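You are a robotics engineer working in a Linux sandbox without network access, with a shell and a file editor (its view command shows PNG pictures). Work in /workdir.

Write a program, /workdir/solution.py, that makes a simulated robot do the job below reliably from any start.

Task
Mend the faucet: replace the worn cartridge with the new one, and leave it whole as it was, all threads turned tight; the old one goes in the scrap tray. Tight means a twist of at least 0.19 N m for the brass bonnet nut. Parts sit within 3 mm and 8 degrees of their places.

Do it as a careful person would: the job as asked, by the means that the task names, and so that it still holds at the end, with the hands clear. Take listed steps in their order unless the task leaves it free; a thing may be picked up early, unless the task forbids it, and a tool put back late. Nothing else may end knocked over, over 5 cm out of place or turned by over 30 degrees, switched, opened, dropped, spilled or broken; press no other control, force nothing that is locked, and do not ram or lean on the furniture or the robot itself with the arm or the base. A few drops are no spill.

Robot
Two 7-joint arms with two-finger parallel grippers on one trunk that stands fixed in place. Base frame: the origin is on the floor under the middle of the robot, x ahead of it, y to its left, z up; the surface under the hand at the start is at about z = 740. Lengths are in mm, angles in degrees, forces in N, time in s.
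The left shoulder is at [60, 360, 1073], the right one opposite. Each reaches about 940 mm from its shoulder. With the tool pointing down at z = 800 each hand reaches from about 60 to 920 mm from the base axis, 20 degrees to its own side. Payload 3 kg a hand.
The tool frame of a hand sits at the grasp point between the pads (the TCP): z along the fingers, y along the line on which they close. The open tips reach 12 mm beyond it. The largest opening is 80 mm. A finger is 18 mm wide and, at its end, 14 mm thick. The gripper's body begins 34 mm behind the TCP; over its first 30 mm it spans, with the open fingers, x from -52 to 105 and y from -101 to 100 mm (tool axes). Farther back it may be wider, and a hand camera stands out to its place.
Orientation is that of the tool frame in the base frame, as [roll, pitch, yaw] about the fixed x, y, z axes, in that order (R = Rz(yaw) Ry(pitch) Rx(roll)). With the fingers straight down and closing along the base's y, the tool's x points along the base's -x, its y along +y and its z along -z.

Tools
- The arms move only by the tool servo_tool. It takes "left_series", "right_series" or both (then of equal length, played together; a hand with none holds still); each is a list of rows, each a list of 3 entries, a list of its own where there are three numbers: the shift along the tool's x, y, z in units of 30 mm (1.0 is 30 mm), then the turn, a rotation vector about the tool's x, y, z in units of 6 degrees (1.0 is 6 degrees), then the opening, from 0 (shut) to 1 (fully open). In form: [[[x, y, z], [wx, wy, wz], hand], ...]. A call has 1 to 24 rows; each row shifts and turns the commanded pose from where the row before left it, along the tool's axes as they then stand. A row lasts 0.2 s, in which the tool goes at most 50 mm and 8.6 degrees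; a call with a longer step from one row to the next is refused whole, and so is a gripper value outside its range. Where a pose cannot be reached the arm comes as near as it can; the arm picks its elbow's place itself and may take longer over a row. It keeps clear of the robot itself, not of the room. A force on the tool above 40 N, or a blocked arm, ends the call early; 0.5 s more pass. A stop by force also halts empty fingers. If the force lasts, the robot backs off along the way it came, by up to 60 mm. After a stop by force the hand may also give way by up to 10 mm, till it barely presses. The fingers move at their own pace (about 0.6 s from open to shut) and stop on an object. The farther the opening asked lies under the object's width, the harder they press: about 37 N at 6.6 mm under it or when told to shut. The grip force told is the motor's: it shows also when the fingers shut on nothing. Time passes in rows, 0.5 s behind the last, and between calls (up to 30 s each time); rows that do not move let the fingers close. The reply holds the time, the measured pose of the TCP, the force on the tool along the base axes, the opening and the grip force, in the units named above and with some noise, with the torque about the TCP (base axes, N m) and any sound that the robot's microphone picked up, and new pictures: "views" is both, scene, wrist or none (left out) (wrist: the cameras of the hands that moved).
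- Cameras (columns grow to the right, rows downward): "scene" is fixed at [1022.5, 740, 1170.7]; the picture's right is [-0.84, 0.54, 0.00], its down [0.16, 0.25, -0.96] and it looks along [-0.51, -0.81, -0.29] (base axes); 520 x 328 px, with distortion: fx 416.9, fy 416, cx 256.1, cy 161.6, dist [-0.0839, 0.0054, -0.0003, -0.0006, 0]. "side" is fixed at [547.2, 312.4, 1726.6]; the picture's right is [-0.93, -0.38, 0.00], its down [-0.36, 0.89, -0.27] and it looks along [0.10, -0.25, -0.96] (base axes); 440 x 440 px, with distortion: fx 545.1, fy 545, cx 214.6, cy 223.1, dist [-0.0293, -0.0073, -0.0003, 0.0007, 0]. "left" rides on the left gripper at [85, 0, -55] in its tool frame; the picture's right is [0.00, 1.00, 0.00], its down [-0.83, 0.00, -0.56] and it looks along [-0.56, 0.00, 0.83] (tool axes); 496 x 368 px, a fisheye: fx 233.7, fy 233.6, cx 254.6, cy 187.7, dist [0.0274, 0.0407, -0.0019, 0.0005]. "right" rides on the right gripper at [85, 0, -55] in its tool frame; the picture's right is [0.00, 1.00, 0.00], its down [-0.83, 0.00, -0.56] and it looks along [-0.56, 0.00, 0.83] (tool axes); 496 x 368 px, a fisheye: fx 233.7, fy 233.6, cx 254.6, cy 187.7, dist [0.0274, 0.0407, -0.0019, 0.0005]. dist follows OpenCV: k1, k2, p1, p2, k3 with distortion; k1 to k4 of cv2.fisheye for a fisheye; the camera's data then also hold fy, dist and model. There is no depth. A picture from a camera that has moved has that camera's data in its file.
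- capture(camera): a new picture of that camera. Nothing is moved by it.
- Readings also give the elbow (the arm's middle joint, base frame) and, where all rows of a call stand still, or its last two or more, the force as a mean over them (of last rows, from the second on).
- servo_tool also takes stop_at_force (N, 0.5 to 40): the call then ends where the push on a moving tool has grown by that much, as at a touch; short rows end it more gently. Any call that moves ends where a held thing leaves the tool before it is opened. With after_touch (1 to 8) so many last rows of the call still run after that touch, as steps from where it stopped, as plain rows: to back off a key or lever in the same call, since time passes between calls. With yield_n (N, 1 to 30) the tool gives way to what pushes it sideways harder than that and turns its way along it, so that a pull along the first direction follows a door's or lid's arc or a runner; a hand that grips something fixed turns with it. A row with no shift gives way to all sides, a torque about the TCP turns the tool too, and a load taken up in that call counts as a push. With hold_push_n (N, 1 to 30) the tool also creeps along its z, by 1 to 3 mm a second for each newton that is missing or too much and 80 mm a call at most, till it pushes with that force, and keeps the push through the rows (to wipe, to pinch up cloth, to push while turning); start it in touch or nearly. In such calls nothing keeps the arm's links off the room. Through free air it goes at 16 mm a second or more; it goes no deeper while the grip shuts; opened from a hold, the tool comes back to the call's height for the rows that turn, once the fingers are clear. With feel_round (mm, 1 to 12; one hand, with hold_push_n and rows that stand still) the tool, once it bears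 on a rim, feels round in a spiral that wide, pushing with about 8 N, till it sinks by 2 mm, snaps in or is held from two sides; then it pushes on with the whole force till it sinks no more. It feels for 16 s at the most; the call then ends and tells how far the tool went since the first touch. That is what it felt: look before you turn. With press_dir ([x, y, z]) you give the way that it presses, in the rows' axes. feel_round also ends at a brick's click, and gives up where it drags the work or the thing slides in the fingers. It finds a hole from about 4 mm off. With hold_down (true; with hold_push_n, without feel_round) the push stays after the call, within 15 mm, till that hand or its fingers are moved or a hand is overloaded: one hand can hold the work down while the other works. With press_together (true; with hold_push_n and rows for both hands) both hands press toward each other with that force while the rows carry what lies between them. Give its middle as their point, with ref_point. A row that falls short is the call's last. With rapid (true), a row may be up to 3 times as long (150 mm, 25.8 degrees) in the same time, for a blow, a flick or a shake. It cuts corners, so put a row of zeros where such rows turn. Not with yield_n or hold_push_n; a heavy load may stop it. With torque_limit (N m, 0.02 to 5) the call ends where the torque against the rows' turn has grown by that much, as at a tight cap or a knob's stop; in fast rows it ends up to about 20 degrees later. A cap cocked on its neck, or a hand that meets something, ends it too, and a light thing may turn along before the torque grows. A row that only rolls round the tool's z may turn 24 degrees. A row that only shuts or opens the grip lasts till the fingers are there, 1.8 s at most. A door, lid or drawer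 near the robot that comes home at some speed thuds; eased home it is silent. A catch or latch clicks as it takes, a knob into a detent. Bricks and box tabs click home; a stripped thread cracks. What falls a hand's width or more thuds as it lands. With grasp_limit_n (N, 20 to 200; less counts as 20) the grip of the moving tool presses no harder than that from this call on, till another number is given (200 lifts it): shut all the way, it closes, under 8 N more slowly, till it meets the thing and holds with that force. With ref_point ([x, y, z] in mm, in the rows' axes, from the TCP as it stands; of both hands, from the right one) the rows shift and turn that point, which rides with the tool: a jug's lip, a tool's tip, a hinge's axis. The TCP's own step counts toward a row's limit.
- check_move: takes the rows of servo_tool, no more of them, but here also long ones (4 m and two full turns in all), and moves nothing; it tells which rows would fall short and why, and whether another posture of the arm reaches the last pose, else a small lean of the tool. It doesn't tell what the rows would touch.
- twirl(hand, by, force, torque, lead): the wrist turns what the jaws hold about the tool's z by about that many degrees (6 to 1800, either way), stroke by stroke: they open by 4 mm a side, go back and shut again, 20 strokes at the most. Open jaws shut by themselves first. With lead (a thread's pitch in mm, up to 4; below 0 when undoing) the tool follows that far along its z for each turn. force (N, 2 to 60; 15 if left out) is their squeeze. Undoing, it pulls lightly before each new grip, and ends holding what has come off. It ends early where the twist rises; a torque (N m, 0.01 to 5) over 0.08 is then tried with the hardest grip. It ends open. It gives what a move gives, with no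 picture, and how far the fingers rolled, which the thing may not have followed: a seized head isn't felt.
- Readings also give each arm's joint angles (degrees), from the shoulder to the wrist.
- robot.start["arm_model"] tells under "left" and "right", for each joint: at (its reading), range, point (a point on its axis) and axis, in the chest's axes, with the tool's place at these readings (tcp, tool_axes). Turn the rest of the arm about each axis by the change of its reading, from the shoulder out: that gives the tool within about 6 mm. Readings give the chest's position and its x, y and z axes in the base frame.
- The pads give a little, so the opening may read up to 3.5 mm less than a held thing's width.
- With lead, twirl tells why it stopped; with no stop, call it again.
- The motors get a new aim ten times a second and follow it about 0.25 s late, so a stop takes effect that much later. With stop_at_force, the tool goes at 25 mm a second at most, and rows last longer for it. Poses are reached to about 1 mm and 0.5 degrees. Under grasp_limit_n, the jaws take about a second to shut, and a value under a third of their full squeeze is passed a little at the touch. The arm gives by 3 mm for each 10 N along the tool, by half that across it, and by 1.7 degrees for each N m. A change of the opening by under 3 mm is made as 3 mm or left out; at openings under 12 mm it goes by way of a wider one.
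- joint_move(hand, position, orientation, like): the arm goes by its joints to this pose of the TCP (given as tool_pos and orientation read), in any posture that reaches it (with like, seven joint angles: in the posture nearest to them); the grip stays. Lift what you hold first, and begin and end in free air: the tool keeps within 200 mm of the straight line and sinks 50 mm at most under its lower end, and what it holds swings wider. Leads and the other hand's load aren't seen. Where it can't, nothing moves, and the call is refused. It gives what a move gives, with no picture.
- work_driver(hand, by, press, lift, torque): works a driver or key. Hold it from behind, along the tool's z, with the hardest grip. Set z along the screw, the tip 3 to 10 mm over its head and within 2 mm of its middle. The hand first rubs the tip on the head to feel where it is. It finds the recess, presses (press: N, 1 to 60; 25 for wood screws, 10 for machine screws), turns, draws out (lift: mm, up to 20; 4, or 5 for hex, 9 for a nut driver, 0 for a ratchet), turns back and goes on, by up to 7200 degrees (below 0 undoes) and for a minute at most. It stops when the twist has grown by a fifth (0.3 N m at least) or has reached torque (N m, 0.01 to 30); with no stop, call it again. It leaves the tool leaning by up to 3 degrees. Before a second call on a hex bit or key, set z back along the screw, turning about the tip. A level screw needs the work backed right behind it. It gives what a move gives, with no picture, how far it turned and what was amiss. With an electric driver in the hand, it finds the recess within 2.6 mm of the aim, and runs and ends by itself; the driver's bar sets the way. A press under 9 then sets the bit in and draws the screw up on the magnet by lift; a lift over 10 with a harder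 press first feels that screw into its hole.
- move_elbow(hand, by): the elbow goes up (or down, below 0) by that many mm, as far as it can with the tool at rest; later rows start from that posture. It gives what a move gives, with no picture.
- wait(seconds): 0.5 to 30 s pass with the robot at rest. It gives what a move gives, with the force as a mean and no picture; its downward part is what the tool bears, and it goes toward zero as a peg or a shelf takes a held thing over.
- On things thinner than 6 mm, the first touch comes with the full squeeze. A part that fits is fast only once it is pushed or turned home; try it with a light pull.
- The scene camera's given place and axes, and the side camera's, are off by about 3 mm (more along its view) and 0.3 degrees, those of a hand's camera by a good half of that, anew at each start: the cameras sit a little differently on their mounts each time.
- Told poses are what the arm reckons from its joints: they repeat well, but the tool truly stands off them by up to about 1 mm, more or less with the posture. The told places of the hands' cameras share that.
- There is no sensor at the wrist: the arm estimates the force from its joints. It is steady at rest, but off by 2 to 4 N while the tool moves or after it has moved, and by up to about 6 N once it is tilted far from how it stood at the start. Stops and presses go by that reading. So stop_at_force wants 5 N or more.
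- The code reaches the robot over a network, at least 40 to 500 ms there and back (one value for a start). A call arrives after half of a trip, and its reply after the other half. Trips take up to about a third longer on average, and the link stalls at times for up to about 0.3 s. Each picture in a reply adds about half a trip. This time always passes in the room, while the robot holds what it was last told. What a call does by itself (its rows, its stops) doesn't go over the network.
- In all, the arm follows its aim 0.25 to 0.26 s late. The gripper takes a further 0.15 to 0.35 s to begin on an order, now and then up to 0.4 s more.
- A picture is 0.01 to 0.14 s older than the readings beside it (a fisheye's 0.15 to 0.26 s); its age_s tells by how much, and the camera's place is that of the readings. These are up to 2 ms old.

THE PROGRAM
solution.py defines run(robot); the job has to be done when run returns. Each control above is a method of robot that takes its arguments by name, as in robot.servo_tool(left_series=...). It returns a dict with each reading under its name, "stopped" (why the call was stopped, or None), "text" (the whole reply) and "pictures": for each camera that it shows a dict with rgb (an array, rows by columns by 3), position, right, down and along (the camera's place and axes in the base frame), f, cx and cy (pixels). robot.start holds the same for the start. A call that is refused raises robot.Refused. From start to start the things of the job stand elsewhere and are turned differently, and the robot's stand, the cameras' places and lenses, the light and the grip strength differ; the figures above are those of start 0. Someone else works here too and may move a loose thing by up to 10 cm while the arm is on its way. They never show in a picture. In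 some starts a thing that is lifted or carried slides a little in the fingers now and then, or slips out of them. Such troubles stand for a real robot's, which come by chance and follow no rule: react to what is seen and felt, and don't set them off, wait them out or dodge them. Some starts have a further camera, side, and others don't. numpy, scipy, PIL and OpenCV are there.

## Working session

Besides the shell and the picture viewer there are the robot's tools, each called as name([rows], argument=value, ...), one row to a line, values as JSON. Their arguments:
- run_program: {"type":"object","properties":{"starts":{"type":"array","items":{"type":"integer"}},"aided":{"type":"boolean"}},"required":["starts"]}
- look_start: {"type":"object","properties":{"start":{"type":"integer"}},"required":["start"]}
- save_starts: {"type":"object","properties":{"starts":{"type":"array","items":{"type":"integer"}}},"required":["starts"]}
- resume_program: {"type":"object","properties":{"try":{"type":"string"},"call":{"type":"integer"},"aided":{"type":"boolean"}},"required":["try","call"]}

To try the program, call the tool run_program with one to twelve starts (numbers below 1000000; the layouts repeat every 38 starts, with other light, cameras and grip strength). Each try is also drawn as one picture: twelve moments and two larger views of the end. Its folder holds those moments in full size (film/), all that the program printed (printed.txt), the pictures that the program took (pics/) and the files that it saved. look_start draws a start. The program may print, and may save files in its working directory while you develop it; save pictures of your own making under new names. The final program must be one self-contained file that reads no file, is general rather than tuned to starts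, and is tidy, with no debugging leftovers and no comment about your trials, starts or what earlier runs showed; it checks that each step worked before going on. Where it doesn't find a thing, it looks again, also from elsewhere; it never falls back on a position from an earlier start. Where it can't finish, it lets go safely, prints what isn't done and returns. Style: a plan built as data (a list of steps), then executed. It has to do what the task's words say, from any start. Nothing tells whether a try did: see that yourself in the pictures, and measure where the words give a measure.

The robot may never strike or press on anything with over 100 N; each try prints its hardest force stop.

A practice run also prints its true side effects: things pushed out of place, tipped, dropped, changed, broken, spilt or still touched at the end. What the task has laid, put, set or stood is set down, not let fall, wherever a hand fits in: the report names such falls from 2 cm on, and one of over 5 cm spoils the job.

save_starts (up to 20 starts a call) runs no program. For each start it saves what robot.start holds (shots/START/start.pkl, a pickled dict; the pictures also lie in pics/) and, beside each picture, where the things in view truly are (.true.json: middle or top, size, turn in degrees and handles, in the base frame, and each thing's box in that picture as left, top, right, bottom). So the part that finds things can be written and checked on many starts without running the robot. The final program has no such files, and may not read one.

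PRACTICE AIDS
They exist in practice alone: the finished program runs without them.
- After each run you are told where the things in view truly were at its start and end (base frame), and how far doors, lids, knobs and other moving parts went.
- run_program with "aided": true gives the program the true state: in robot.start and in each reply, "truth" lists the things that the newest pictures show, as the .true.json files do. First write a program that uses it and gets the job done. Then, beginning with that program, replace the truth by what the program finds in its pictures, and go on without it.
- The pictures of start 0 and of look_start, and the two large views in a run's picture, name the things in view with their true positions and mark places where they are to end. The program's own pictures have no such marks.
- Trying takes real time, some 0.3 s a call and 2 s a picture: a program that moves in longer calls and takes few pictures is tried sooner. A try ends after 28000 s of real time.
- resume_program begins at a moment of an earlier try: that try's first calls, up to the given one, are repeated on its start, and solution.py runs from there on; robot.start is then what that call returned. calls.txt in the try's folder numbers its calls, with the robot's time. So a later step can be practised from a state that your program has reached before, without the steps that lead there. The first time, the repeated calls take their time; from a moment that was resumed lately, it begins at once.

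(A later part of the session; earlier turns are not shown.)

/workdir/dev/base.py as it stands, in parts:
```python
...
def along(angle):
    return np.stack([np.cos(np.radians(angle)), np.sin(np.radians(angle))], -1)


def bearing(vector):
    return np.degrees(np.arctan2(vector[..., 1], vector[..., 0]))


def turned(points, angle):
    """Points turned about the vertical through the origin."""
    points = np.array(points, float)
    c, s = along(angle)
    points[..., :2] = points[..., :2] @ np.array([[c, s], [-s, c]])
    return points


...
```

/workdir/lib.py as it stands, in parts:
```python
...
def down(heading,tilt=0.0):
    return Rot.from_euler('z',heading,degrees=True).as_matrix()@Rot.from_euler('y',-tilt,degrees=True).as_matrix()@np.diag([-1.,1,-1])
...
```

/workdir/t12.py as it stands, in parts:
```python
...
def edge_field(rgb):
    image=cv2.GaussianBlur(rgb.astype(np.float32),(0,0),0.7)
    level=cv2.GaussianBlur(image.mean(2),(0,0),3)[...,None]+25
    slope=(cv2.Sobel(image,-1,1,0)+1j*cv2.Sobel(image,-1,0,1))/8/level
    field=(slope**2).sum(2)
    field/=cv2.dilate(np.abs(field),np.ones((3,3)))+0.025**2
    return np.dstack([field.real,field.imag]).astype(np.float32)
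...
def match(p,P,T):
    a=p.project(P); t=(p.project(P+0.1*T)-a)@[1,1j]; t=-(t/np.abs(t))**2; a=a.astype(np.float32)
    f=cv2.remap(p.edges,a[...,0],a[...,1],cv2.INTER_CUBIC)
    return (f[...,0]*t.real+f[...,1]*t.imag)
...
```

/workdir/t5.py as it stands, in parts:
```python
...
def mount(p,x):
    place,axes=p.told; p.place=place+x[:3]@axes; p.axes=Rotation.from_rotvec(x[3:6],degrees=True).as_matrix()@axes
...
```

```bash
cd /workdir; cat runs/015_start0/solution.py; tail -n 45 runs/015_start0/printed.txt | cut -c1-170; cat runs/018_start0/solution.py; tail -n 40 runs/018_start0/printed.txt | cut -c1-170
```

```text
import sys; sys.path.insert(0,'/workdir')
from lib import *
def run(robot):
    a=Arm(robot,'right'); b=Arm(robot,'left')
    F=F0; C=np.array([454,-26.])
    b.go([430,260,1050],0,0)
    def park(P,z,h,op=80,keys=()):
        a.go([*F,945],step=15); a.shot(); a.go([*P,945],h); a.go([*P,z+60]); a.go([*P,z-8],stop_at_force=6,step=4); a.show('touch')
        a.grip(op); a.go([*P,840]); truth(a.shot(),keys); a.go([*P,950],opening=80)
    a.go([*F,950],45,0); a.go([*F,900]);a.go([*F,882],step=10); a.grip(0); a.show('lever')
    park(uv(-160,-50),762,45,70,['lever'])
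    a.go([*F,950]); a.go([*F,900]); a.shot(); a.go([*F,848],step=10); a.grip(0); a.show('dome')
    a.go(dz=10,step=1); a.show('pulled')
    park(uv(-160,55),778,45,80,['dome'])
    a.go([*F,950]); a.go([*F,900],-45); a.shot(); a.go([*F,843],step=10); a.grip(60)
    for i in range(8):
        a.grip(0); z=a.pos[2]; a.go(h=135,dz=0.75,turn=20,torque_limit=0.6)
        if a.last['stopped']: break
        if i==5:
            a.go(dz=4); a.show('pull'); break
        a.grip(60); a.go(h=-45,turn=23)
    park(uv(-165,190),772,45,70,['nut'])
    a.go([*F,950]); a.go([*F,890]); truth(a.shot(),['ring','worn'])
    a.go([*F,854.5],step=10,opening=50); a.grip(0); a.show('ring'); a.shot()
    park(uv(25,195),754,135,50,['ring'])
    a.go([*F,950],45); a.go([*F,890]); truth(a.shot(),['worn']);
    a.go([*F,866],step=10,opening=40); a.grip(0); a.show('worn'); a.go(dz=12,step=1)
    park([601,104],808,45,40,['worn'])
    h=7
    a.go([*C,950],h); a.go([*C,850],opening=40); a.shot(); a.go([*C,804],step=10); a.grip(0); a.show('new'); a.shot()
    a.go([*C,950]); truth(a.shot(),['new'])
lever t 7.8 [619.0, -60.0, 882.0] [179.9, 0.0, -135.0] F [0.5, 1.6, 1.2] T [-0.2, -0.11, 0.14] gap 44.6 36.3 
touch t 17.6 [541.8, -208.3, 762.2] [179.9, 0.0, -135.0] F [0.4, 1.2, 0.2] T [-0.2, -0.06, 0.0] gap 44.6 37.0 stopped in row 17 (right hand): the force on the tool change
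     faucet lever [564.0, -185.0, 760.0] [115.0, 45.0, 40.0] -135.0 0 [740.0, 780.0]
dome t 29.4 [618.6, -59.8, 848.4] [179.9, 0.1, -134.9] F [1.5, 0.2, 0.9] T [-0.03, 0.0, 0.08] gap 54.7 37.5 
pulled t 32.2 [618.7, -60.2, 857.9] [179.9, 0.1, -134.9] F [0.6, 1.9, -0.3] T [-0.18, -0.02, -0.03] gap 54.7 36.5 
touch t 42.1 [466.9, -133.8, 778.1] [179.9, 0.1, -134.9] F [-1.1, 0.1, 1.4] T [0.04, -0.11, 0.1] gap 55.0 37.0 stopped in row 17 (right hand): the force on the tool chang
     chrome dome [467.0, -134.0, 764.0] [55.0, 55.0, 48.0] -135.0 0 [740.0, 788.0]
pull t 102.9 [618.4, -60.1, 851.9] [-180.0, -0.2, -45.0] F [2.1, 0.3, -1.9] T [-0.03, 0.12, -0.06] gap 47.6 36.8 
touch t 114.4 [368.2, -42.3, 771.7] [179.9, 0.1, -135.2] F [-0.5, 0.0, 0.8] T [0.06, -0.19, 0.05] gap 47.6 36.7 stopped in row 17 (right hand): the force on the tool chan
     brass bonnet nut [368.0, -42.0, 761.0] [48.0, 48.0, 42.0] 135.0 0 [740.0, 782.0]
     limit ring [619.0, -60.0, 845.0] [33.0, 33.0, 9.0] -135.0 0 [840.0, 849.0]
     worn cartridge [620.0, -62.0, 839.0] [35.0, 38.0, 74.0] -135.0 0 [802.0, 876.0]
ring t 126.0 [618.6, -59.6, 854.7] [179.9, 0.1, -135.1] F [1.2, 1.2, 0.8] T [-0.15, 0.08, -0.01] gap 32.7 36.8 
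touch t 138.3 [499.0, 95.6, 754.4] [-180.0, -0.1, -44.8] F [0.1, 1.0, -0.9] T [-0.17, -0.07, 0.0] gap 32.7 37.3 stopped in row 17 (right hand): the force on the tool chan
     limit ring [500.0, 95.0, 744.0] [33.0, 33.0, 9.0] -45.0 0 [740.0, 749.0]
     worn cartridge [620.0, -62.0, 839.0] [35.0, 38.0, 74.0] -135.0 0 [802.0, 876.0]
worn t 150.9 [618.6, -59.8, 865.7] [179.9, 0.2, -134.8] F [0.9, 0.7, 0.1] T [-0.09, 0.05, 0.0] gap 9.0 37.4 
touch t 163.6 [600.9, 104.7, 807.3] [179.9, 0.0, -134.9] F [0.8, 1.4, -0.5] T [-0.22, 0.01, 0.04] gap 9.0 37.5 stopped in row 17 (right hand): the force on the tool chang
     worn cartridge [602.0, 103.0, 781.0] [35.0, 38.0, 74.0] -135.0 0 [744.0, 818.0]
new t 176.6 [453.7, -25.8, 804.6] [179.9, 0.1, -173.1] F [1.9, 0.6, 1.1] T [-0.11, 0.11, 0.07] gap 9.0 36.7 
     new cartridge [454.0, -26.0, 923.0] [35.0, 38.0, 74.0] 97.0 0 [886.0, 960.0]
import sys; sys.path.insert(0,'/workdir')
from lib import *
def run(robot):
    a=Arm(robot,'right',0)
    a.p[:2]=F0
    a.go(dz=-2,h=135,lean=0); a.show('press')
    for i in range(5):
        a.go(h=-45,dz=-0.75,turn=12,torque_limit=0.35); a.show('turn'); print(extra(a.last)); truth(a.shot(),['nut'])
        if a.last['stopped']: break
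        a.grip(60); a.go(h=135,turn=23); a.grip(0)
    a.go(h=15,dz=-0.5,turn=12,torque_limit=0.35); a.show('turn'); truth(a.shot(),['nut'])
    for i in range(30):
        a.go(h=a.h-4,rest=2); print(round(a.h),a.last['right_orientation'][2],a.force,a.torque,extra(a.last))
        if abs(a.torque[2])>0.45: break
    truth(a.shot(),['nut'])
press t 237.8 [618.4, -60.2, 850.1] [179.6, -0.1, -45.1] F [-2.1, -0.5, 4.5] T [-0.43, 0.38, 0.01] gap 47.6 37.3 
turn t 241.6 [618.2, -60.1, 849.3] [179.7, 0.1, 135.1] F [-4.7, -0.8, 4.2] T [-0.29, 0.24, 0.06] gap 47.6 37.1 
[]
     brass bonnet nut [619.0, -60.0, 836.0] [48.0, 48.0, 42.0] 45.0 0 [816.0, 857.0]
turn t 252.4 [617.5, -59.3, 846.9] [-179.8, 0.0, 135.3] F [-4.7, -1.0, 1.4] T [-0.25, 0.15, -0.02] gap 47.6 37.0 
[]
     brass bonnet nut [619.0, -60.0, 836.0] [48.0, 48.0, 42.0] -135.0 0 [815.0, 857.0]
turn t 263.5 [617.7, -59.6, 845.9] [-179.7, 0.1, 135.4] F [-2.5, 1.7, -0.3] T [-0.56, 0.31, 0.08] gap 47.6 36.9 
[]
     brass bonnet nut [619.0, -60.0, 835.0] [48.0, 48.0, 42.0] 45.0 0 [814.0, 856.0]
turn t 273.8 [617.7, -59.5, 845.2] [-179.8, 0.1, 135.3] F [-4.6, -0.1, -0.8] T [-0.29, 0.11, 0.07] gap 47.6 37.1 
[]
     brass bonnet nut [619.0, -60.0, 834.0] [48.0, 48.0, 42.0] -134.0 0 [813.0, 855.0]
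turn t 285.2 [617.7, -59.4, 844.8] [-179.9, 0.1, 135.4] F [-5.0, -0.8, -0.2] T [-0.26, 0.08, 0.04] gap 47.6 36.9 
[]
     brass bonnet nut [619.0, -60.0, 834.0] [48.0, 48.0, 42.0] 46.0 0 [813.0, 854.0]
turn t 294.3 [617.6, -60.2, 844.7] [-179.7, 0.3, -165.0] F [-2.8, -1.0, 1.5] T [-0.47, 0.04, -0.05] gap 47.6 36.7 
     brass bonnet nut [619.0, -60.0, 833.0] [48.0, 48.0, 42.0] -75.0 0 [812.0, 854.0]
11 -168.9 [-3.3  0.   1.6] [-0.4   0.   -0.01] ['stops so far: 1, the hardest at 40 N']
7 -173.0 [-3.9  0.2  1.4] [-0.64 -0.16  0.03] ['stops so far: 1, the hardest at 40 N']
3 -177.0 [-2.8  0.   1.2] [-0.42  0.01  0.07] ['stops so far: 1, the hardest at 40 N']
-1 178.9 [-4.6  0.1  0.3] [-0.44 -0.04  0.13] ['stops so far: 1, the hardest at 40 N']
-5 175.0 [-3.3 -0.6  0.6] [-0.33  0.14  0.08] ['stops so far: 1, the hardest at 40 N']
-9 171.1 [-3.4  1.4  0.8] [-0.41  0.17  0.12] ['stops so far: 1, the hardest at 40 N']
-13 167.1 [-0.7  2.7  0.4] [-0.56  0.07  0.09] ['stops so far: 1, the hardest at 40 N']
-17 163.3 [-0.8  2.1 -0.3] [-0.31  0.16  0.04] ['stops so far: 1, the hardest at 40 N']
-21 159.1 [-1.3  2.7  0.2] [-0.28  0.24  0.14] ['stops so far: 1, the hardest at 40 N']
-25 155.3 [-1.6  0.7 -0.6] [-0.08  0.24  0.13] ['stops so far: 1, the hardest at 40 N']
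-29 151.5 [-2.4  2.6 -0.5] [-0.32  0.11  0.2 ] ['stops so far: 1, the hardest at 40 N']
-33 147.6 [-1.3  2.  -0.2] [-0.32  0.13  0.28] ['stops so far: 1, the hardest at 40 N']
-37 143.6 [-0.6  1.5 -0.4] [-0.25  0.35  0.35] ['stops so far: 1, the hardest at 40 N']
-41 139.4 [-2.9  2.2 -0.4] [-0.4   0.1   0.42] ['stops so far: 1, the hardest at 40 N']
-45 135.6 [-1.   1.2 -1. ] [-0.3   0.28  0.44] ['stops so far: 1, the hardest at 40 N']
-49 133.0 [-0.6  1.6 -0.8] [-0.24  0.17  0.96] ['stops so far: 1, the hardest at 40 N']
     brass bonnet nut [619.0, -60.0, 833.0] [48.0, 48.0, 42.0] -136.0 0 [812.0, 854.0]
```

```bash
cd /workdir; cat runs/017_start0/solution.py; tail -n 42 runs/017_start0/printed.txt | cut -c1-150; grep -n "def grip" -A6 lib.py
```

```text
import sys; sys.path.insert(0,'/workdir')
from lib import *
def run(robot):
    a=Arm(robot,'right',0)
    F=F0
    a.go([*F,950],135,0); a.go([*F,892]); a.go([*F,858],step=2); a.show('in'); print(extra(a.last)); a.go([*F,866]); a.grip(40); a.go([*F,950]); truth(a.shot(),['new'])
    P=[499.3,95.3]
    a.go([*P,950],135); a.go([*P,800],opening=42); a.shot(); a.go([*P,754.5],step=10); a.grip(0); a.show('ring')
    a.go([*P,950]); a.go([*F,950],45); a.go([*F,900]); a.shot(); a.go([*F,845],step=3,stop_at_force=6); a.show('ring on'); print(extra(a.last))
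    a.grip(50); a.go([*F,900]); truth(a.shot(),['new','ring'])
    P=uv(-165,190)
    a.go([*F,950]); a.go([*P,950],45); a.go([*P,820],opening=70); a.shot(); a.go([*P,772],step=10); a.grip(0); a.show('nut')
    a.go([*P,950]); a.go([*F,950],135); a.go([*F,915]); a.shot(); a.go([*F,835],step=3,stop_at_force=6); a.show('nut on'); print(extra(a.last))
    truth(a.shot(),['nut'])
in t 189.6 [620.2, -60.7, 866.7] [-179.8, 0.0, -45.1] F [-2.9, -5.2, 19.2] T [-0.08, 0.18, 0.13] gap 9.0 37.0 
[]
     new cartridge [620.0, -61.0, 839.0] [35.0, 38.0, 74.0] -135.0 0 [802.0, 876.0]
ring t 202.4 [499.2, 94.4, 754.6] [179.7, -0.2, -45.0] F [1.1, 1.9, 0.2] T [-0.12, 0.08, 0.04] gap 32.7 37.1 
ring on t 212.6 [619.7, -59.6, 864.9] [179.9, -0.2, -134.9] F [0.2, 1.5, 1.1] T [-0.2, 0.05, 0.13] gap 32.7 36.9 stopped in row 14 (right hand): the f
["stopped in row 14 (right hand): the force on the tool changed by as much as was asked; the commanded pose now lies on the row's line, as far along a
     new cartridge [620.0, -61.0, 839.0] [35.0, 38.0, 74.0] -135.0 0 [802.0, 876.0]
     limit ring [619.0, -60.0, 845.0] [33.0, 33.0, 9.0] -140.0 0 [840.0, 849.0]
nut t 224.4 [368.3, -43.4, 773.4] [180.0, -0.1, -135.0] F [1.9, 1.2, 0.0] T [-0.09, 0.08, 0.1] gap 47.6 36.8 
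nut on t 236.1 [618.6, -60.4, 850.9] [179.7, 0.2, -44.8] F [-0.9, -0.9, 1.9] T [-0.13, 0.15, 0.06] gap 47.6 37.0 stopped in row 23 (right hand): the f
["stopped in row 23 (right hand): the force on the tool changed by as much as was asked; the commanded pose now lies on the row's line, as far along a
     brass bonnet nut [619.0, -60.0, 837.0] [48.0, 48.0, 42.0] -135.0 0 [816.0, 858.0]
51:    def grip(s,opening,**k):
52-        s.open=opening/80
53-        return s.servo([[[0,0,0],[0,0,0],s.open]]*1,**k)
54-    def shot(s,cam=None):
55-        return s.robot.capture(camera=cam or s.name)
56-def truth(r,keys=('lever','dome','nut','ring','cartridge')):
57-    for t in r.get('truth',[]):
```

```bash
cd /workdir; df -h . | tail -1; cat > t14.py <<'E'
from t12 import *
# height and radius of the empty faucet's mouth, from two pictures
fs=sorted(glob.glob('runs/01[56]_start0/pics/*_right.json'))
ims=[];lab=[]
for run,n in ((15,113),(15,107),(17,140),(15,89)):
    p=pic(run,n); mount(p,X); p.edges=edge_field(p.rgb); rs=np.arange(14,32,.25); zs=np.arange(845,795,-.25); M=np.zeros((len(zs),len(rs)))
    for i,z in enumerate(zs):
        for j,r in enumerate(rs):
            ang=bearing(p.place[:2]-F1)+np.arange(-120,120,6.); M[i,j]=match(p,np.c_[F1+r*along(ang),0*ang+z][None],np.c_[along(ang+90),0*ang][None]).mean()
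    D=cv2.dilate(M,np.ones((9,9))); print(n,[(rs[j],zs[i],round(M[i,j],2)) for i,j in sorted(zip(*np.nonzero((M==D)&(M>0.35))),key=lambda a:-M[a])][:6])
E
python t14.py
```

```text
/dev/vda        252G  1.8G   80G   3% /
113 [(np.float64(21.5), np.float64(820.5), np.float64(0.7)), (np.float64(17.75), np.float64(819.75), np.float64(0.65)), (np.float64(22.5), np.float64(814.25), np.float64(0.61)), (np.float64(19.5), np.float64(824.5), np.float64(0.56)), (np.float64(20.5), np.float64(807.25), np.float64(0.53)), (np.float64(24.25), np.float64(819.5), np.float64(0.51))]
107 [(np.float64(27.25), np.float64(809.75), np.float64(0.73)), (np.float64(16.75), np.float64(839.75), np.float64(0.72)), (np.float64(21.75), np.float64(820.75), np.float64(0.56)), (np.float64(19.5), np.float64(819.75), np.float64(0.54)), (np.float64(20.75), np.float64(823.0), np.float64(0.53)), (np.float64(17.75), np.float64(821.5), np.float64(0.52))]
140 [(np.float64(27.25), np.float64(810.5), np.float64(0.73)), (np.float64(19.75), np.float64(819.75), np.float64(0.71)), (np.float64(17.0), np.float64(839.75), np.float64(0.61)), (np.float64(18.0), np.float64(814.25), np.float64(0.61)), (np.float64(19.5), np.float64(827.25), np.float64(0.56)), (np.float64(21.0), np.float64(808.25), np.float64(0.51))]
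89 [(np.float64(27.25), np.float64(809.75), np.float64(0.74)), (np.float64(17.0), np.float64(839.5), np.float64(0.62)), (np.float64(21.5), np.float64(820.0), np.float64(0.56)), (np.float64(20.75), np.float64(823.0), np.float64(0.54)), (np.float64(19.5), np.float64(819.75), np.float64(0.53)), (np.float64(24.0), np.float64(801.25), np.float64(0.46))]
```

Create /workdir/dev/core.py:
```python
"""Mends the faucet: strips it, swaps the cartridge and builds it up again.

One arm does the work and its hand camera does the seeing. Lengths are in mm and angles in
degrees. A hand's heading is the bearing along which its camera looks; a part's yaw equals
the spout's bearing when the part sits in the faucet.
"""
from collections import namedtuple
from itertools import combinations, product

import cv2
import numpy as np
from scipy.optimize import least_squares, minimize
from scipy.spatial.transform import Rotation

BENCH_Z, TRAY_Z, PLATE_Z, MOUTH_Z = 740.0, 744.0, 757.0, 820.0
GUARD_Z = 835.0  # under this height the hand feels its way
TRAVEL_Z = 935.0  # a hand with its load clears the faucet
HIGH_Z = 1050.0  # a hand clears the leaflet
WRIST_PLAY = 140.0
UP = np.array([0.0, 0.0, 1.0])

# Colours are ranges of log(red / green) and log(green / blue).
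RED = (0.55, 9), (-9, 9)
BLUE = (-9, -0.05), (-9, -0.1)
BRASS = (0, 0.6), (0.65, 9)
CHROME = (-0.3, 0.35), (-0.3, 0.45)
BROWN = (0, 0.55), (0.1, 0.75)

# seat, entry: the height of the part's foot when it is home, and where it meets its guide.
# slack: how far over its seat it may rest before it is pushed or screwed home.
# grip, width: where the jaws take it, over its foot, and their gap there.
# jaw_step: the turn from one way of gripping it to the next.
# rims: (radius, height, first, last angle from the side that faces the camera) of its edges.
# sides: (radius, from, to height) of its upright walls. skin: (radius, height) of its colour.
Part = namedtuple("Part", "name seat entry slack push grip width jaw_step radius height rims sides skin colour")

LEVER = Part("lever", 861, 876, 6, 12, 21, 44.7, 180, 23, 42,
             ((17.8, 28, 0, 180), (22.5, 24, 0, 180), (22.5, 0, 0, 65)), ((22.5, 1, 12),), (13, 28), CHROME)
DOME = Part("dome", 810, 854, 8, 26, 38, 54.8, 15, 28, 48,
            ((13.5, 48, 0, 180), (24.8, 48, 0, 180), (28, 44.5, 0, 180), (28, 0, 0, 65)), ((28, 1, 28),),
            (19, 48), CHROME)
NUT = Part("nut", 812, 840, 7.5, 0, 32, 47.6, 15, 25, 42,
           ((12.5, 41, 0, 180), (23.7, 41, 0, 180), (24.8, 0, 0, 65)), ((24.8, 1, 22),), (18, 41), BRASS)
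RING = Part("ring", 840, 851, 4, 0, 14.5, 32.7, 15, 17, 9,
            ((12, 8.3, 0, 180), (17, 8.3, 0, 180), (17, 0, 0, 65), (12, 0, 115, 180)), (), (14.5, 8.3), RED)
NEW = Part("new cartridge", 802, 820, 11, 26, 64, 9, 90, 20, 74,
           ((17.3, 0.5, 0, 65), (17.3, 38, 0, 110), (11.8, 48.5, 0, 90), (11.8, 38, 0, 65)),
           ((17.3, 1, 38), (11.8, 40, 48)), (17.3, 28), BLUE)
WORN = NEW._replace(name="worn cartridge", colour=BROWN)

TRAY_HALF, TRAY_HEIGHT, PLATE_HALF = np.array([55.0, 42.5]), 25.0, np.array([70.0, 50.0])
SPOUT_LENGTH, SPOUT_RADIUS, HANDLE_LENGTH = 178.0, 10.0, 92.0
DOTS = {"red": (1.6, 7, 28.1), "blue": (1.6, -7, 28.1)}  # on the lever's cap
SCREWS = [(u, v, PLATE_Z) for u in (-57, 57) for v in (-37, 37)]

FOUND = 0.33  # the share of a part's outline that has to show
TIGHT = 0.38  # N m, twice what the nut needs

Place = namedtuple("Place", "foot yaw")
Hold = namedtuple("Hold", "part offset pitch yaw")  # how a part sits in the jaws


class Mishap(Exception):
    """A step went wrong and may be tried again."""


# ---------------------------------------------------------------- geometry

def wrap(angle):
    return (angle + 180.0) % 360.0 - 180.0


def along(angle):
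    """Level unit vectors with these bearings."""
    angle = np.radians(angle)
    return np.stack([np.cos(angle), np.sin(angle), np.zeros_like(angle)], -1)


def bearing(vector):
    return np.degrees(np.arctan2(vector[..., 1], vector[..., 0]))


def span(vector):
    """Length as seen from above."""
    return np.hypot(vector[..., 0], vector[..., 1])


def at_height(point, z):
    return np.array([point[0], point[1], z], float)


def upright_axes(yaw, lean=0.0):
    """Axes turned by yaw, with the lower end swung toward that bearing by lean."""
    yaw, lean = np.broadcast_arrays(yaw, np.radians(lean))
    ahead, cos, sin = along(yaw), np.cos(lean)[..., None], np.sin(lean)[..., None]
    return np.stack([ahead * cos + UP * sin, along(yaw + 90), UP * cos - ahead * sin], -1)


def tool_axes(heading, lean=0.0):
    return upright_axes(heading, lean) * [-1, 1, -1]


def placed(points, place):
    """Points of a thing's own frame in the base frame."""
    return np.asarray(points, float) @ upright_axes(place.yaw).T + place.foot


def grid(centre, half, pitch):
    steps = np.arange(-(half // pitch), half // pitch + 1) * pitch
    x, y = np.meshgrid(steps, steps)
    return np.dstack([x, y, np.zeros_like(x)]) + centre


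def circle(radius, z, count=16):
    return radius * along(np.arange(count) * 360 / count) + z * UP


def rectangle(half, z, count=13):
    x, y = np.meshgrid(*np.linspace(-half, half, count).T)
    rim = np.pad(np.zeros((count - 2, count - 2), bool), 1, constant_values=True)
    return np.column_stack([x[rim], y[rim], np.full(rim.sum(), z)])


def inside(points, place, half):
    return (np.abs((points - place.foot) @ upright_axes(place.yaw))[..., :2] < half).all(-1)


# ---------------------------------------------------------------- pictures

class Picture:
    def __init__(self, data, mount=np.zeros(6)):
        self.rgb = data["rgb"]
        self.focal = np.array([data["f"], data.get("fy", data["f"])])
        self.centre = np.array([data["cx"], data["cy"]])
        self.dist = np.array(data.get("dist", np.zeros(5)), float)
        self.fisheye = data.get("model") == "fisheye"
        u, _, vt = np.linalg.svd([data["right"], data["down"], data["along"]])
        self.told = np.array(data["position"], float), u @ vt
        self.remount(mount)

        smooth = cv2.GaussianBlur(self.rgb.astype(np.float32), (0, 0), 0.7)
        self.tint = -np.diff(np.log(smooth + 4), axis=2)
        self.features = {"red": self.tint[..., 0], "blue": -self.tint.sum(2), "grey": -self.tint[..., 1]}

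        # Edge directions as doubled angles, so that dark-to-light and light-to-dark agree.
        level = cv2.GaussianBlur(smooth.mean(2), (0, 0), 3)[..., None] + 25
        slope = (cv2.Sobel(smooth, -1, 1, 0) + 1j * cv2.Sobel(smooth, -1, 0, 1)) / (8 * level)
        edges = (slope ** 2).sum(2)
        edges /= cv2.dilate(np.abs(edges), np.ones((3, 3))) + 0.025 ** 2
        self.edges = np.dstack([edges.real, edges.imag]).astype(np.float32)

        # The part of a hand camera's picture that the gripper leaves free.
        x, y = np.moveaxis((np.dstack(np.indices(self.rgb.shape[:2])[::-1]) - self.centre) / self.focal, 2, 0)
        fingers = (y > 0.22) & (np.abs(x) > 0.3) & (np.abs(x) < 0.31 + 1.4 * y)
        self.clear = (np.hypot(x, y) < 1.15) & (y < 0.52) & ~fingers

    def remount(self, mount):
        """Corrects the told pose of the camera by a shift and a turn in its own axes."""
        place, axes = self.told
        self.place = place + mount[:3] @ axes
        self.axes = Rotation.from_rotvec(mount[3:], degrees=True).as_matrix() @ axes

    def fisheye_radius(self, angle):
        return angle * np.polyval([*self.dist[3::-1], 1], angle * angle)

    def project(self, points):
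        q = (np.asarray(points, float) - self.place) @ self.axes.T
        if self.fisheye:
            r = span(q) + 1e-9
            scale = self.fisheye_radius(np.minimum(np.arctan2(r, q[..., 2]), 1.5)) / r
            return q[..., :2] * scale[..., None] * self.focal + self.centre
        flat = np.clip(q[..., :2] / np.maximum(q[..., 2:], 1e-3), -1.2, 1.2)
        scale = np.polyval([self.dist[1], self.dist[0], 1], span(flat) ** 2)
        return flat * scale[..., None] * self.focal + self.centre

    def rays(self, pixels):
        flat = (pixels - self.centre) / self.focal
        radius, table = span(flat) + 1e-9, np.linspace(0, 1.5, 300)
        angle = np.interp(radius, self.fisheye_radius(table), table)
        return np.column_stack([flat * (np.sin(angle) / radius)[:, None], np.cos(angle)]) @ self.axes

    def sample(self, image, points):
        """The image's values at a two-dimensional array of points."""
        return cv2.remap(np.asarray(image, np.float32), self.project(points).astype(np.float32), None, cv2.INTER_CUBIC)

    def shows(self, point):
        return self.sample(self.clear, point[None, None])[0, 0] > 0.9

    def edge_score(self, outline, feet, axes):
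        """For each pose, the share of the outline that lies along edges of the picture."""
        points, ahead = (feet[:, None] + ends @ np.swapaxes(axes, -1, -2) for ends in outline)
        way = (self.project(ahead) - self.project(points)) @ [1, 1j]
        return (self.sample(self.edges, points) @ [1, -1j] * -(way / (np.abs(way) + 1e-9)) ** 2).real.mean(1)


def has_colour(tint, colour):
    low, high = np.transpose(colour)
    return ((tint > low) & (tint < high)).all(-1)


def outline(part, distance=85.0, spacing=6.0):
    """Short pieces of the part's visible edges, for a camera that far off toward +x."""
    points, ways = [], []
    for radius, z, first, last in part.rims:
        angles = np.outer([1, -1], np.arange(first + spacing / 2, last, spacing)).ravel()
        points.append(radius * along(angles) + z * UP)
        ways.append(along(angles + 90))
    for (radius, low, high), sign in product(part.sides, (1, -1)):
        heights = np.arange(low, high, spacing / 3)[:, None]
        points.append(radius * along(sign * np.degrees(np.arccos(radius / max(distance, radius)))) + heights * UP)
        ways.append(np.ones_like(heights) * UP)
    points = np.concatenate(points)
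    return points, points + 0.1 * np.concatenate(ways)


def polish(score, starts):
    """Climbs from each start to the top of score; gives the highest top and where it is."""
    tops = [minimize(lambda x: -score(x[None])[0], start, method="Nelder-Mead",
                     options={"initial_simplex": start + 0.6 * np.eye(len(start) + 1, len(start), -1),
                              "xatol": 0.03, "fatol": 2e-3}) for start in starts]
    best = min(tops, key=lambda top: top.fun)
    return -best.fun, best.x


def find_standing(picture, part, feet):
    """The score and the foot of the part standing upright near one of these feet."""
    def facing(feet):
        return upright_axes(bearing(picture.place - feet))

    def coloured(feet):
        skin = part.skin[0] * along(np.array([-50.0, -25, 0, 25, 50])) + part.skin[1] * UP
        tint = picture.sample(picture.tint, feet[:, None] + skin @ np.swapaxes(facing(feet), 1, 2))
        return has_colour(np.median(tint, 1), part.colour) & tint.any(2).all(1)

    feet = feet.reshape(-1, 3)
    feet = np.concatenate([some[coloured(some)] for some in np.array_split(feet, len(feet) // 8000 + 1)])
    if not len(feet):
        return 0.0, None
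    rough = outline(part, spacing=15.0)
    scores = np.concatenate([picture.edge_score(rough, some, facing(some))
                             for some in np.array_split(feet, len(feet) // 8000 + 1)])
    tops = []
    for foot in feet[np.argsort(-scores)[:4]]:
        fine, axes = outline(part, span(picture.place - foot)), facing(foot)
        score, shift = polish(lambda xy: picture.edge_score(fine, foot + xy @ np.eye(2, 3), axes), [np.zeros(2)])
        tops.append((score, foot + [*shift, 0]))
    return max(tops, key=lambda top: top[0])


def find_held(picture, hold, tcp, axes):
    """The score, the foot's offset from the TCP and the pitch of a part in the jaws."""
    level_axes, edges = axes * [-1, 1, -1], outline(hold.part)

    def offsets(x):
        return (x[:, :3] - hold.part.grip * UP) * [-1, -1, 1]

    def score(x):
        part_axes = level_axes @ upright_axes(0.0, -x[:, 3]) * [-1, -1, 1]
        feet = tcp + np.einsum("nij,nj->ni", part_axes, x[:, :3] - hold.part.grip * UP)
        return picture.edge_score(edges, feet, part_axes)

    tries = np.array(list(product(np.arange(-7, 7.1, 0.7), [0], np.arange(-7, 7.1, 0.7),
                                  hold.pitch + np.arange(-14, 14.1, 1.0))))
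    best, x = polish(score, tries[np.argsort(-score(tries))[:4]])
    return best, offsets(x[None])[0], x[3]


def dot_scores(picture, foot, axes, yaws):
    """How well the lever's red and blue dots show for each yaw about these axes."""
    return sum(picture.sample(picture.features[colour],
                              foot + (dot + circle(1.5, 0, 8)) @ np.swapaxes(axes @ upright_axes(yaws), 1, 2)).mean(1)
               for colour, dot in DOTS.items())


def rib_scores(picture, foot, axes, yaws):
    """How well the new cartridge's rib stands out of its body for each yaw about these axes."""
    rib = np.array(list(product([-2, 0, 2], [-19.2], [2, 8, 14, 20, 24])))
    points = rib @ np.swapaxes(upright_axes(yaws), 1, 2)
    eye = (picture.place - foot) @ axes
    sight = (points - eye) / (points[..., 2:] - eye[2])
    beside_body = np.all([span(eye + sight * (z - eye[2])) > 18.2 for z in range(0, 40, 2)], 0)
    blue = picture.sample(picture.features["blue"], foot + points @ axes.T)
    return (np.clip(blue / 0.4, -1, 1) * beside_body).sum(1) / (beside_body.sum(1) + 1)


def peak_yaw(scores):
    """The middle of the highest hump of scores given for 0, 1, ... 359 degrees."""
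    best = np.argmax(sum(np.roll(scores, shift) for shift in range(-8, 9)))
    near = np.arange(best - 25, best + 26)
    weights = np.maximum(scores[near % 360] - (scores[best] + np.median(scores)) / 2, 0) + 1e-9
    return np.average(near, weights=weights)


def rough_tray(pictures):
    points = grid([550, 0, BENCH_Z + 15], 900, 6.0)
    votes = sum(cv2.blur(p.sample(p.tint[..., 0] > 0.7, points), (13, 13)) for p in pictures)
    return at_height(points.reshape(-1, 3)[votes.argmax()], BENCH_Z)


def find_tray(pictures, centre, half):
    """The score and the place of the red tray."""
    pitch = 2.0
    points = grid(at_height(centre, BENCH_Z + TRAY_HEIGHT / 2), half + 70, pitch)
    red = np.mean([p.sample(has_colour(p.tint, RED), points) for p in pictures], 0)
    near = grid(np.zeros(3), 90, pitch)
    tops = []
    for yaw in np.arange(0.0, 180.0, 4.0):
        floor, border = (inside(near, Place(np.zeros(3), yaw), TRAY_HALF + margin) for margin in (0, 14))
        border &= ~floor
        match = cv2.filter2D(red, -1, floor / floor.sum() - border / border.sum(), borderType=cv2.BORDER_CONSTANT)
        match = cv2.GaussianBlur(match, (0, 0), 1.5)
        tops.append((match.max(), Place(at_height(points.reshape(-1, 3)[match.argmax()], BENCH_Z), yaw)))
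    return max(tops, key=lambda top: top[0])


def blobs(image, radius):
    """How far each pixel stands above a ring around it."""
    size = round(radius)
    ring = cv2.circle(np.zeros((2 * size + 1, 2 * size + 1), np.uint8), (size, size), size, 1)
    image = cv2.GaussianBlur(image, (0, 0), radius / 5)
    return np.maximum(image - cv2.dilate(image, ring), 0)


def find_faucet(pictures, centre):
    """The score and the place of the faucet, by the dots on its lever and the screws in its plate."""
    pitch, small = 1.5, np.ones((3, 3))
    cap, plate = (grid(at_height(centre, z), 350, pitch) for z in (LEVER.seat + DOTS["red"][2], PLATE_Z))
    dots = [{colour: cv2.dilate(blobs(p.sample(p.features[colour], cap), 6 / pitch), small) for colour in DOTS}
            for p in pictures]
    screws = 0
    for picture in pictures:
        grey = picture.sample(picture.features["grey"], plate)
        on_plate = cv2.blur(grey, (15, 15)) < -0.3
        screws += cv2.dilate(np.minimum(blobs(grey, 7.5 / pitch), 0.08) * on_plate, np.ones((5, 5)))

    def shifted(image, point, yaw):
        x, y, _ = upright_axes(yaw) @ point / pitch
        return cv2.warpAffine(image, np.float32([[1, 0, -x], [0, 1, -y]]), image.shape[::-1])

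    tops = []
    for yaw in np.arange(0.0, 360.0, 5.0):
        pairs = (np.minimum(*(shifted(seen[colour], DOTS[colour], yaw) for colour in DOTS)) for seen in dots)
        match = sum(cv2.dilate(np.minimum(pair, 0.12), small) for pair in pairs)
        match = cv2.GaussianBlur(match * sum(np.sqrt(shifted(screws, screw, yaw)) for screw in SCREWS), (0, 0), 1)
        tops.append((match.max(), Place(at_height(cap.reshape(-1, 3)[match.argmax()], 0), yaw)))
    return max(tops, key=lambda top: top[0])


def find_mark(picture, colour, point, search):
    """The pixel of a coloured dot or a grey screw near this point, or None."""
    pitch, size = 0.25, 7 if colour == "grey" else 5
    points = grid(point, search + 3 * size, pitch)
    feature = picture.sample(picture.features[colour], points)
    contrast = cv2.GaussianBlur(feature, (0, 0), size / 4 / pitch) - cv2.GaussianBlur(feature, (0, 0), size / 2 / pitch)
    near = span(points - point) < search
    strength = contrast[near].max()
    if strength < (0.03 if colour == "grey" else 0.1):
        return None
    mark = np.average(points[near], 0, np.maximum(contrast[near] - 0.8 * strength, 0))
    if colour == "grey" and picture.sample(picture.features[colour], mark + circle(8, 0, 32)[None]).max() > -0.27:
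        return None
    return picture.project(mark)


def measure_faucet(pictures, rough):
    """The faucet's exact place and the camera's mount, from the marks seen all round."""
    marks = [(colour, np.add(dot, LEVER.seat * UP)) for colour, dot in DOTS.items()]
    marks += [("grey", np.array(screw)) for screw in SCREWS]
    spread = np.array([2, 2, 2, 0.17, 0.17, 0.17, 10, 10, 5, 0.7, 0.5, 0.5])

    def faucet(x):
        return Place(rough.foot + [x[6], x[7], 0], rough.yaw + x[8])

    def where(x, colour, point):
        return placed(point + (colour != "grey") * x[9:], faucet(x))

    def misses(x):
        for picture in pictures:
            picture.remount(x[:6])
        return np.concatenate([(p.project(where(x, *mark)) - pixel) / 0.3 for p, mark, pixel in seen] + [x / spread])

    x = np.zeros(12)
    for search in (8, 3):
        seen = [(p, mark, find_mark(p, mark[0], where(x, *mark), search)) for p, mark in product(pictures, marks)]
        seen = [sighting for sighting in seen if sighting[2] is not None]
        x = least_squares(misses, x, loss="soft_l1").x
        close = np.linalg.norm(misses(x)[:-12].reshape(-1, 2), axis=1) < 4
    if close.sum() < 12 or close.mean() < 0.7:
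        raise Mishap("the marks on the faucet don't agree")
    return faucet(x), x[:6]


def find_free_bench(pictures, centre):
    """Points of the bench, and the room around each that has the bench's own colour."""
    pitch = 3.0
    points = grid(at_height(centre, BENCH_Z), 420, pitch)
    votes, views = np.zeros((2, *points.shape[:2]))
    for picture in pictures:
        tint, seen = picture.sample(picture.tint, points), picture.sample(picture.clear, points) > 0.9
        wood = seen & (np.abs(span(points - centre) - 120) < 40) & has_colour(tint, ((0.1, 0.38), (0.27, 0.55)))
        if wood.sum() > 100:
            votes += seen & (np.abs(tint - np.median(tint[wood], 0) - [0, 0.01]) < [0.08, 0.1]).all(2)
            views += seen
    free = cv2.medianBlur(((votes > 0.6 * views) & (views > 1)).astype(np.uint8), 5)
    room = cv2.distanceTransform(np.pad(free, 1), cv2.DIST_L2, 5)[1:-1, 1:-1] * pitch
    return points[::4, ::4].reshape(-1, 3), room[::4, ::4].ravel()


def find_leaflet(pictures, centre):
    """A point of the leaflet's sloping face and its normal, from its print; None if there is none."""
    sift, views, cloud = cv2.SIFT_create(contrastThreshold=0.015), [], [np.zeros((0, 3))]
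    for picture in pictures:
        keys, looks = sift.detectAndCompute(cv2.cvtColor(picture.rgb, cv2.COLOR_RGB2GRAY), np.uint8(picture.clear))
        if len(keys) > 1:
            views.append((picture.place, picture.rays(cv2.KeyPoint_convert(keys)), looks))
    for (eye_a, rays_a, looks_a), (eye_b, rays_b, looks_b) in combinations(views, 2):
        pairs = [best for best, second in cv2.BFMatcher().knnMatch(looks_a, looks_b, 2)
                 if best.distance < 0.8 * second.distance]
        a, b = rays_a[[pair.queryIdx for pair in pairs]], rays_b[[pair.trainIdx for pair in pairs]]
        normal = np.cross(a, b)
        spread = (normal ** 2).sum(1) + 1e-12
        far_a, far_b = ((np.cross(eye_b - eye_a, ray) * normal).sum(1) / spread for ray in (b, a))
        on_a, on_b = eye_a + a * far_a[:, None], eye_b + b * far_b[:, None]
        cloud.append(on_a[(np.minimum(far_a, far_b) > 50) & (spread > 0.02) & (np.linalg.norm(on_a - on_b, axis=1) < 3)])
    cloud = np.concatenate(cloud)
    away = span(cloud - centre)
    cloud = cloud[(cloud[:, 2] > BENCH_Z + 30) & (cloud[:, 2] < HIGH_Z) & (away > 100) & (away < 480)]
    if len(cloud) < 20:
        return None
    a, b, c = cloud[np.random.default_rng(0).integers(len(cloud), size=(3, 2000))]
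    normals = np.cross(b - a, c - a)
    normals /= np.linalg.norm(normals, axis=1, keepdims=True) + 1e-9
    on_face = np.abs(np.einsum("tpi,ti->tp", cloud - a[:, None], normals)) < 4
    face = cloud[on_face[np.argmax(on_face.sum(1) * (np.abs(np.abs(normals[:, 2]) - 0.5) < 0.2))]]
    if len(face) < 20:
        return None
    normal = np.linalg.svd(face - face.mean(0), full_matrices=False)[2][2]
    return face.mean(0), normal * np.sign(normal[2])


# ---------------------------------------------------------------- the arm

class Arm:
    """Moves one hand to absolute poses: a position, a heading and a lean."""

    def __init__(self, robot, side):
        self.robot, self.side, self.reply = robot, side, robot.start
        self.sign = 1 if side == "left" else -1
        self.shoulder = np.add(robot.start["arm_model"][side]["point"][0], robot.start["chest position"])
        self.mount = np.zeros(6)
        self.opening = float(self.reading("finger_gap"))
        self.take_measured_pose()

    def reading(self, name):
        return np.array(self.reply[f"{self.side}_{name}"], float)

    def measured(self):
        """The position and the axes of the tool."""
        return self.reading("tool_pos"), Rotation.from_euler("xyz", self.reading("orientation"), degrees=True).as_matrix()

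    def take_measured_pose(self):
        self.pos, self.axes = self.measured()
        rough = bearing(self.pos - self.shoulder) + self.sign * self.reading("joint angles")[6]
        self.heading = rough + wrap(bearing(self.axes[:, 1]) - 90 - rough)
        self.lean = np.degrees(np.arcsin(-self.axes[2, 0]))

    def mid_heading(self, pos):
        """The heading at which the wrist is in the middle of its range."""
        return bearing(pos - self.shoulder) - 45 * self.sign

    def wrist_turn(self, pos, heading):
        return wrap(heading - self.mid_heading(pos))

    def spare_reach(self, pos, axes=tool_axes(0.0)):
        wrist = np.einsum("...i,...ij->...j", pos - self.shoulder, axes) - [0, 0, 207]
        return 718 - np.hypot(span(wrist) - 88, wrist[..., 2])

    def nearest_reachable(self, pos, spare):
        pos = np.array(pos, float)
        while self.spare_reach(pos) < spare:
            pos -= along(bearing(pos - self.shoulder))
        return pos

    def move(self, pos=None, heading=None, lean=None, step=35.0, turn=8.0, rest=0, **options):
        """Goes in rows of at most step mm and turn degrees; tells why it was stopped, if it was."""
        start = np.array([*self.pos, self.heading, self.lean])
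        way = np.array([*(self.pos if pos is None else pos), self.heading if heading is None else heading,
                        self.lean if lean is None else lean]) - start
        count = int(np.ceil(max(np.linalg.norm(way[:3]) / step, np.linalg.norm(way[3:]) / turn, 1)))
        rows = []
        for share in np.minimum(np.arange(1, count + rest + 1) / count, 1):
            pose = start + way * share
            axes = tool_axes(*pose[3:])
            shift = (pose[:3] - self.pos) @ self.axes
            spin = Rotation.from_matrix(self.axes.T @ axes).as_rotvec(degrees=True)
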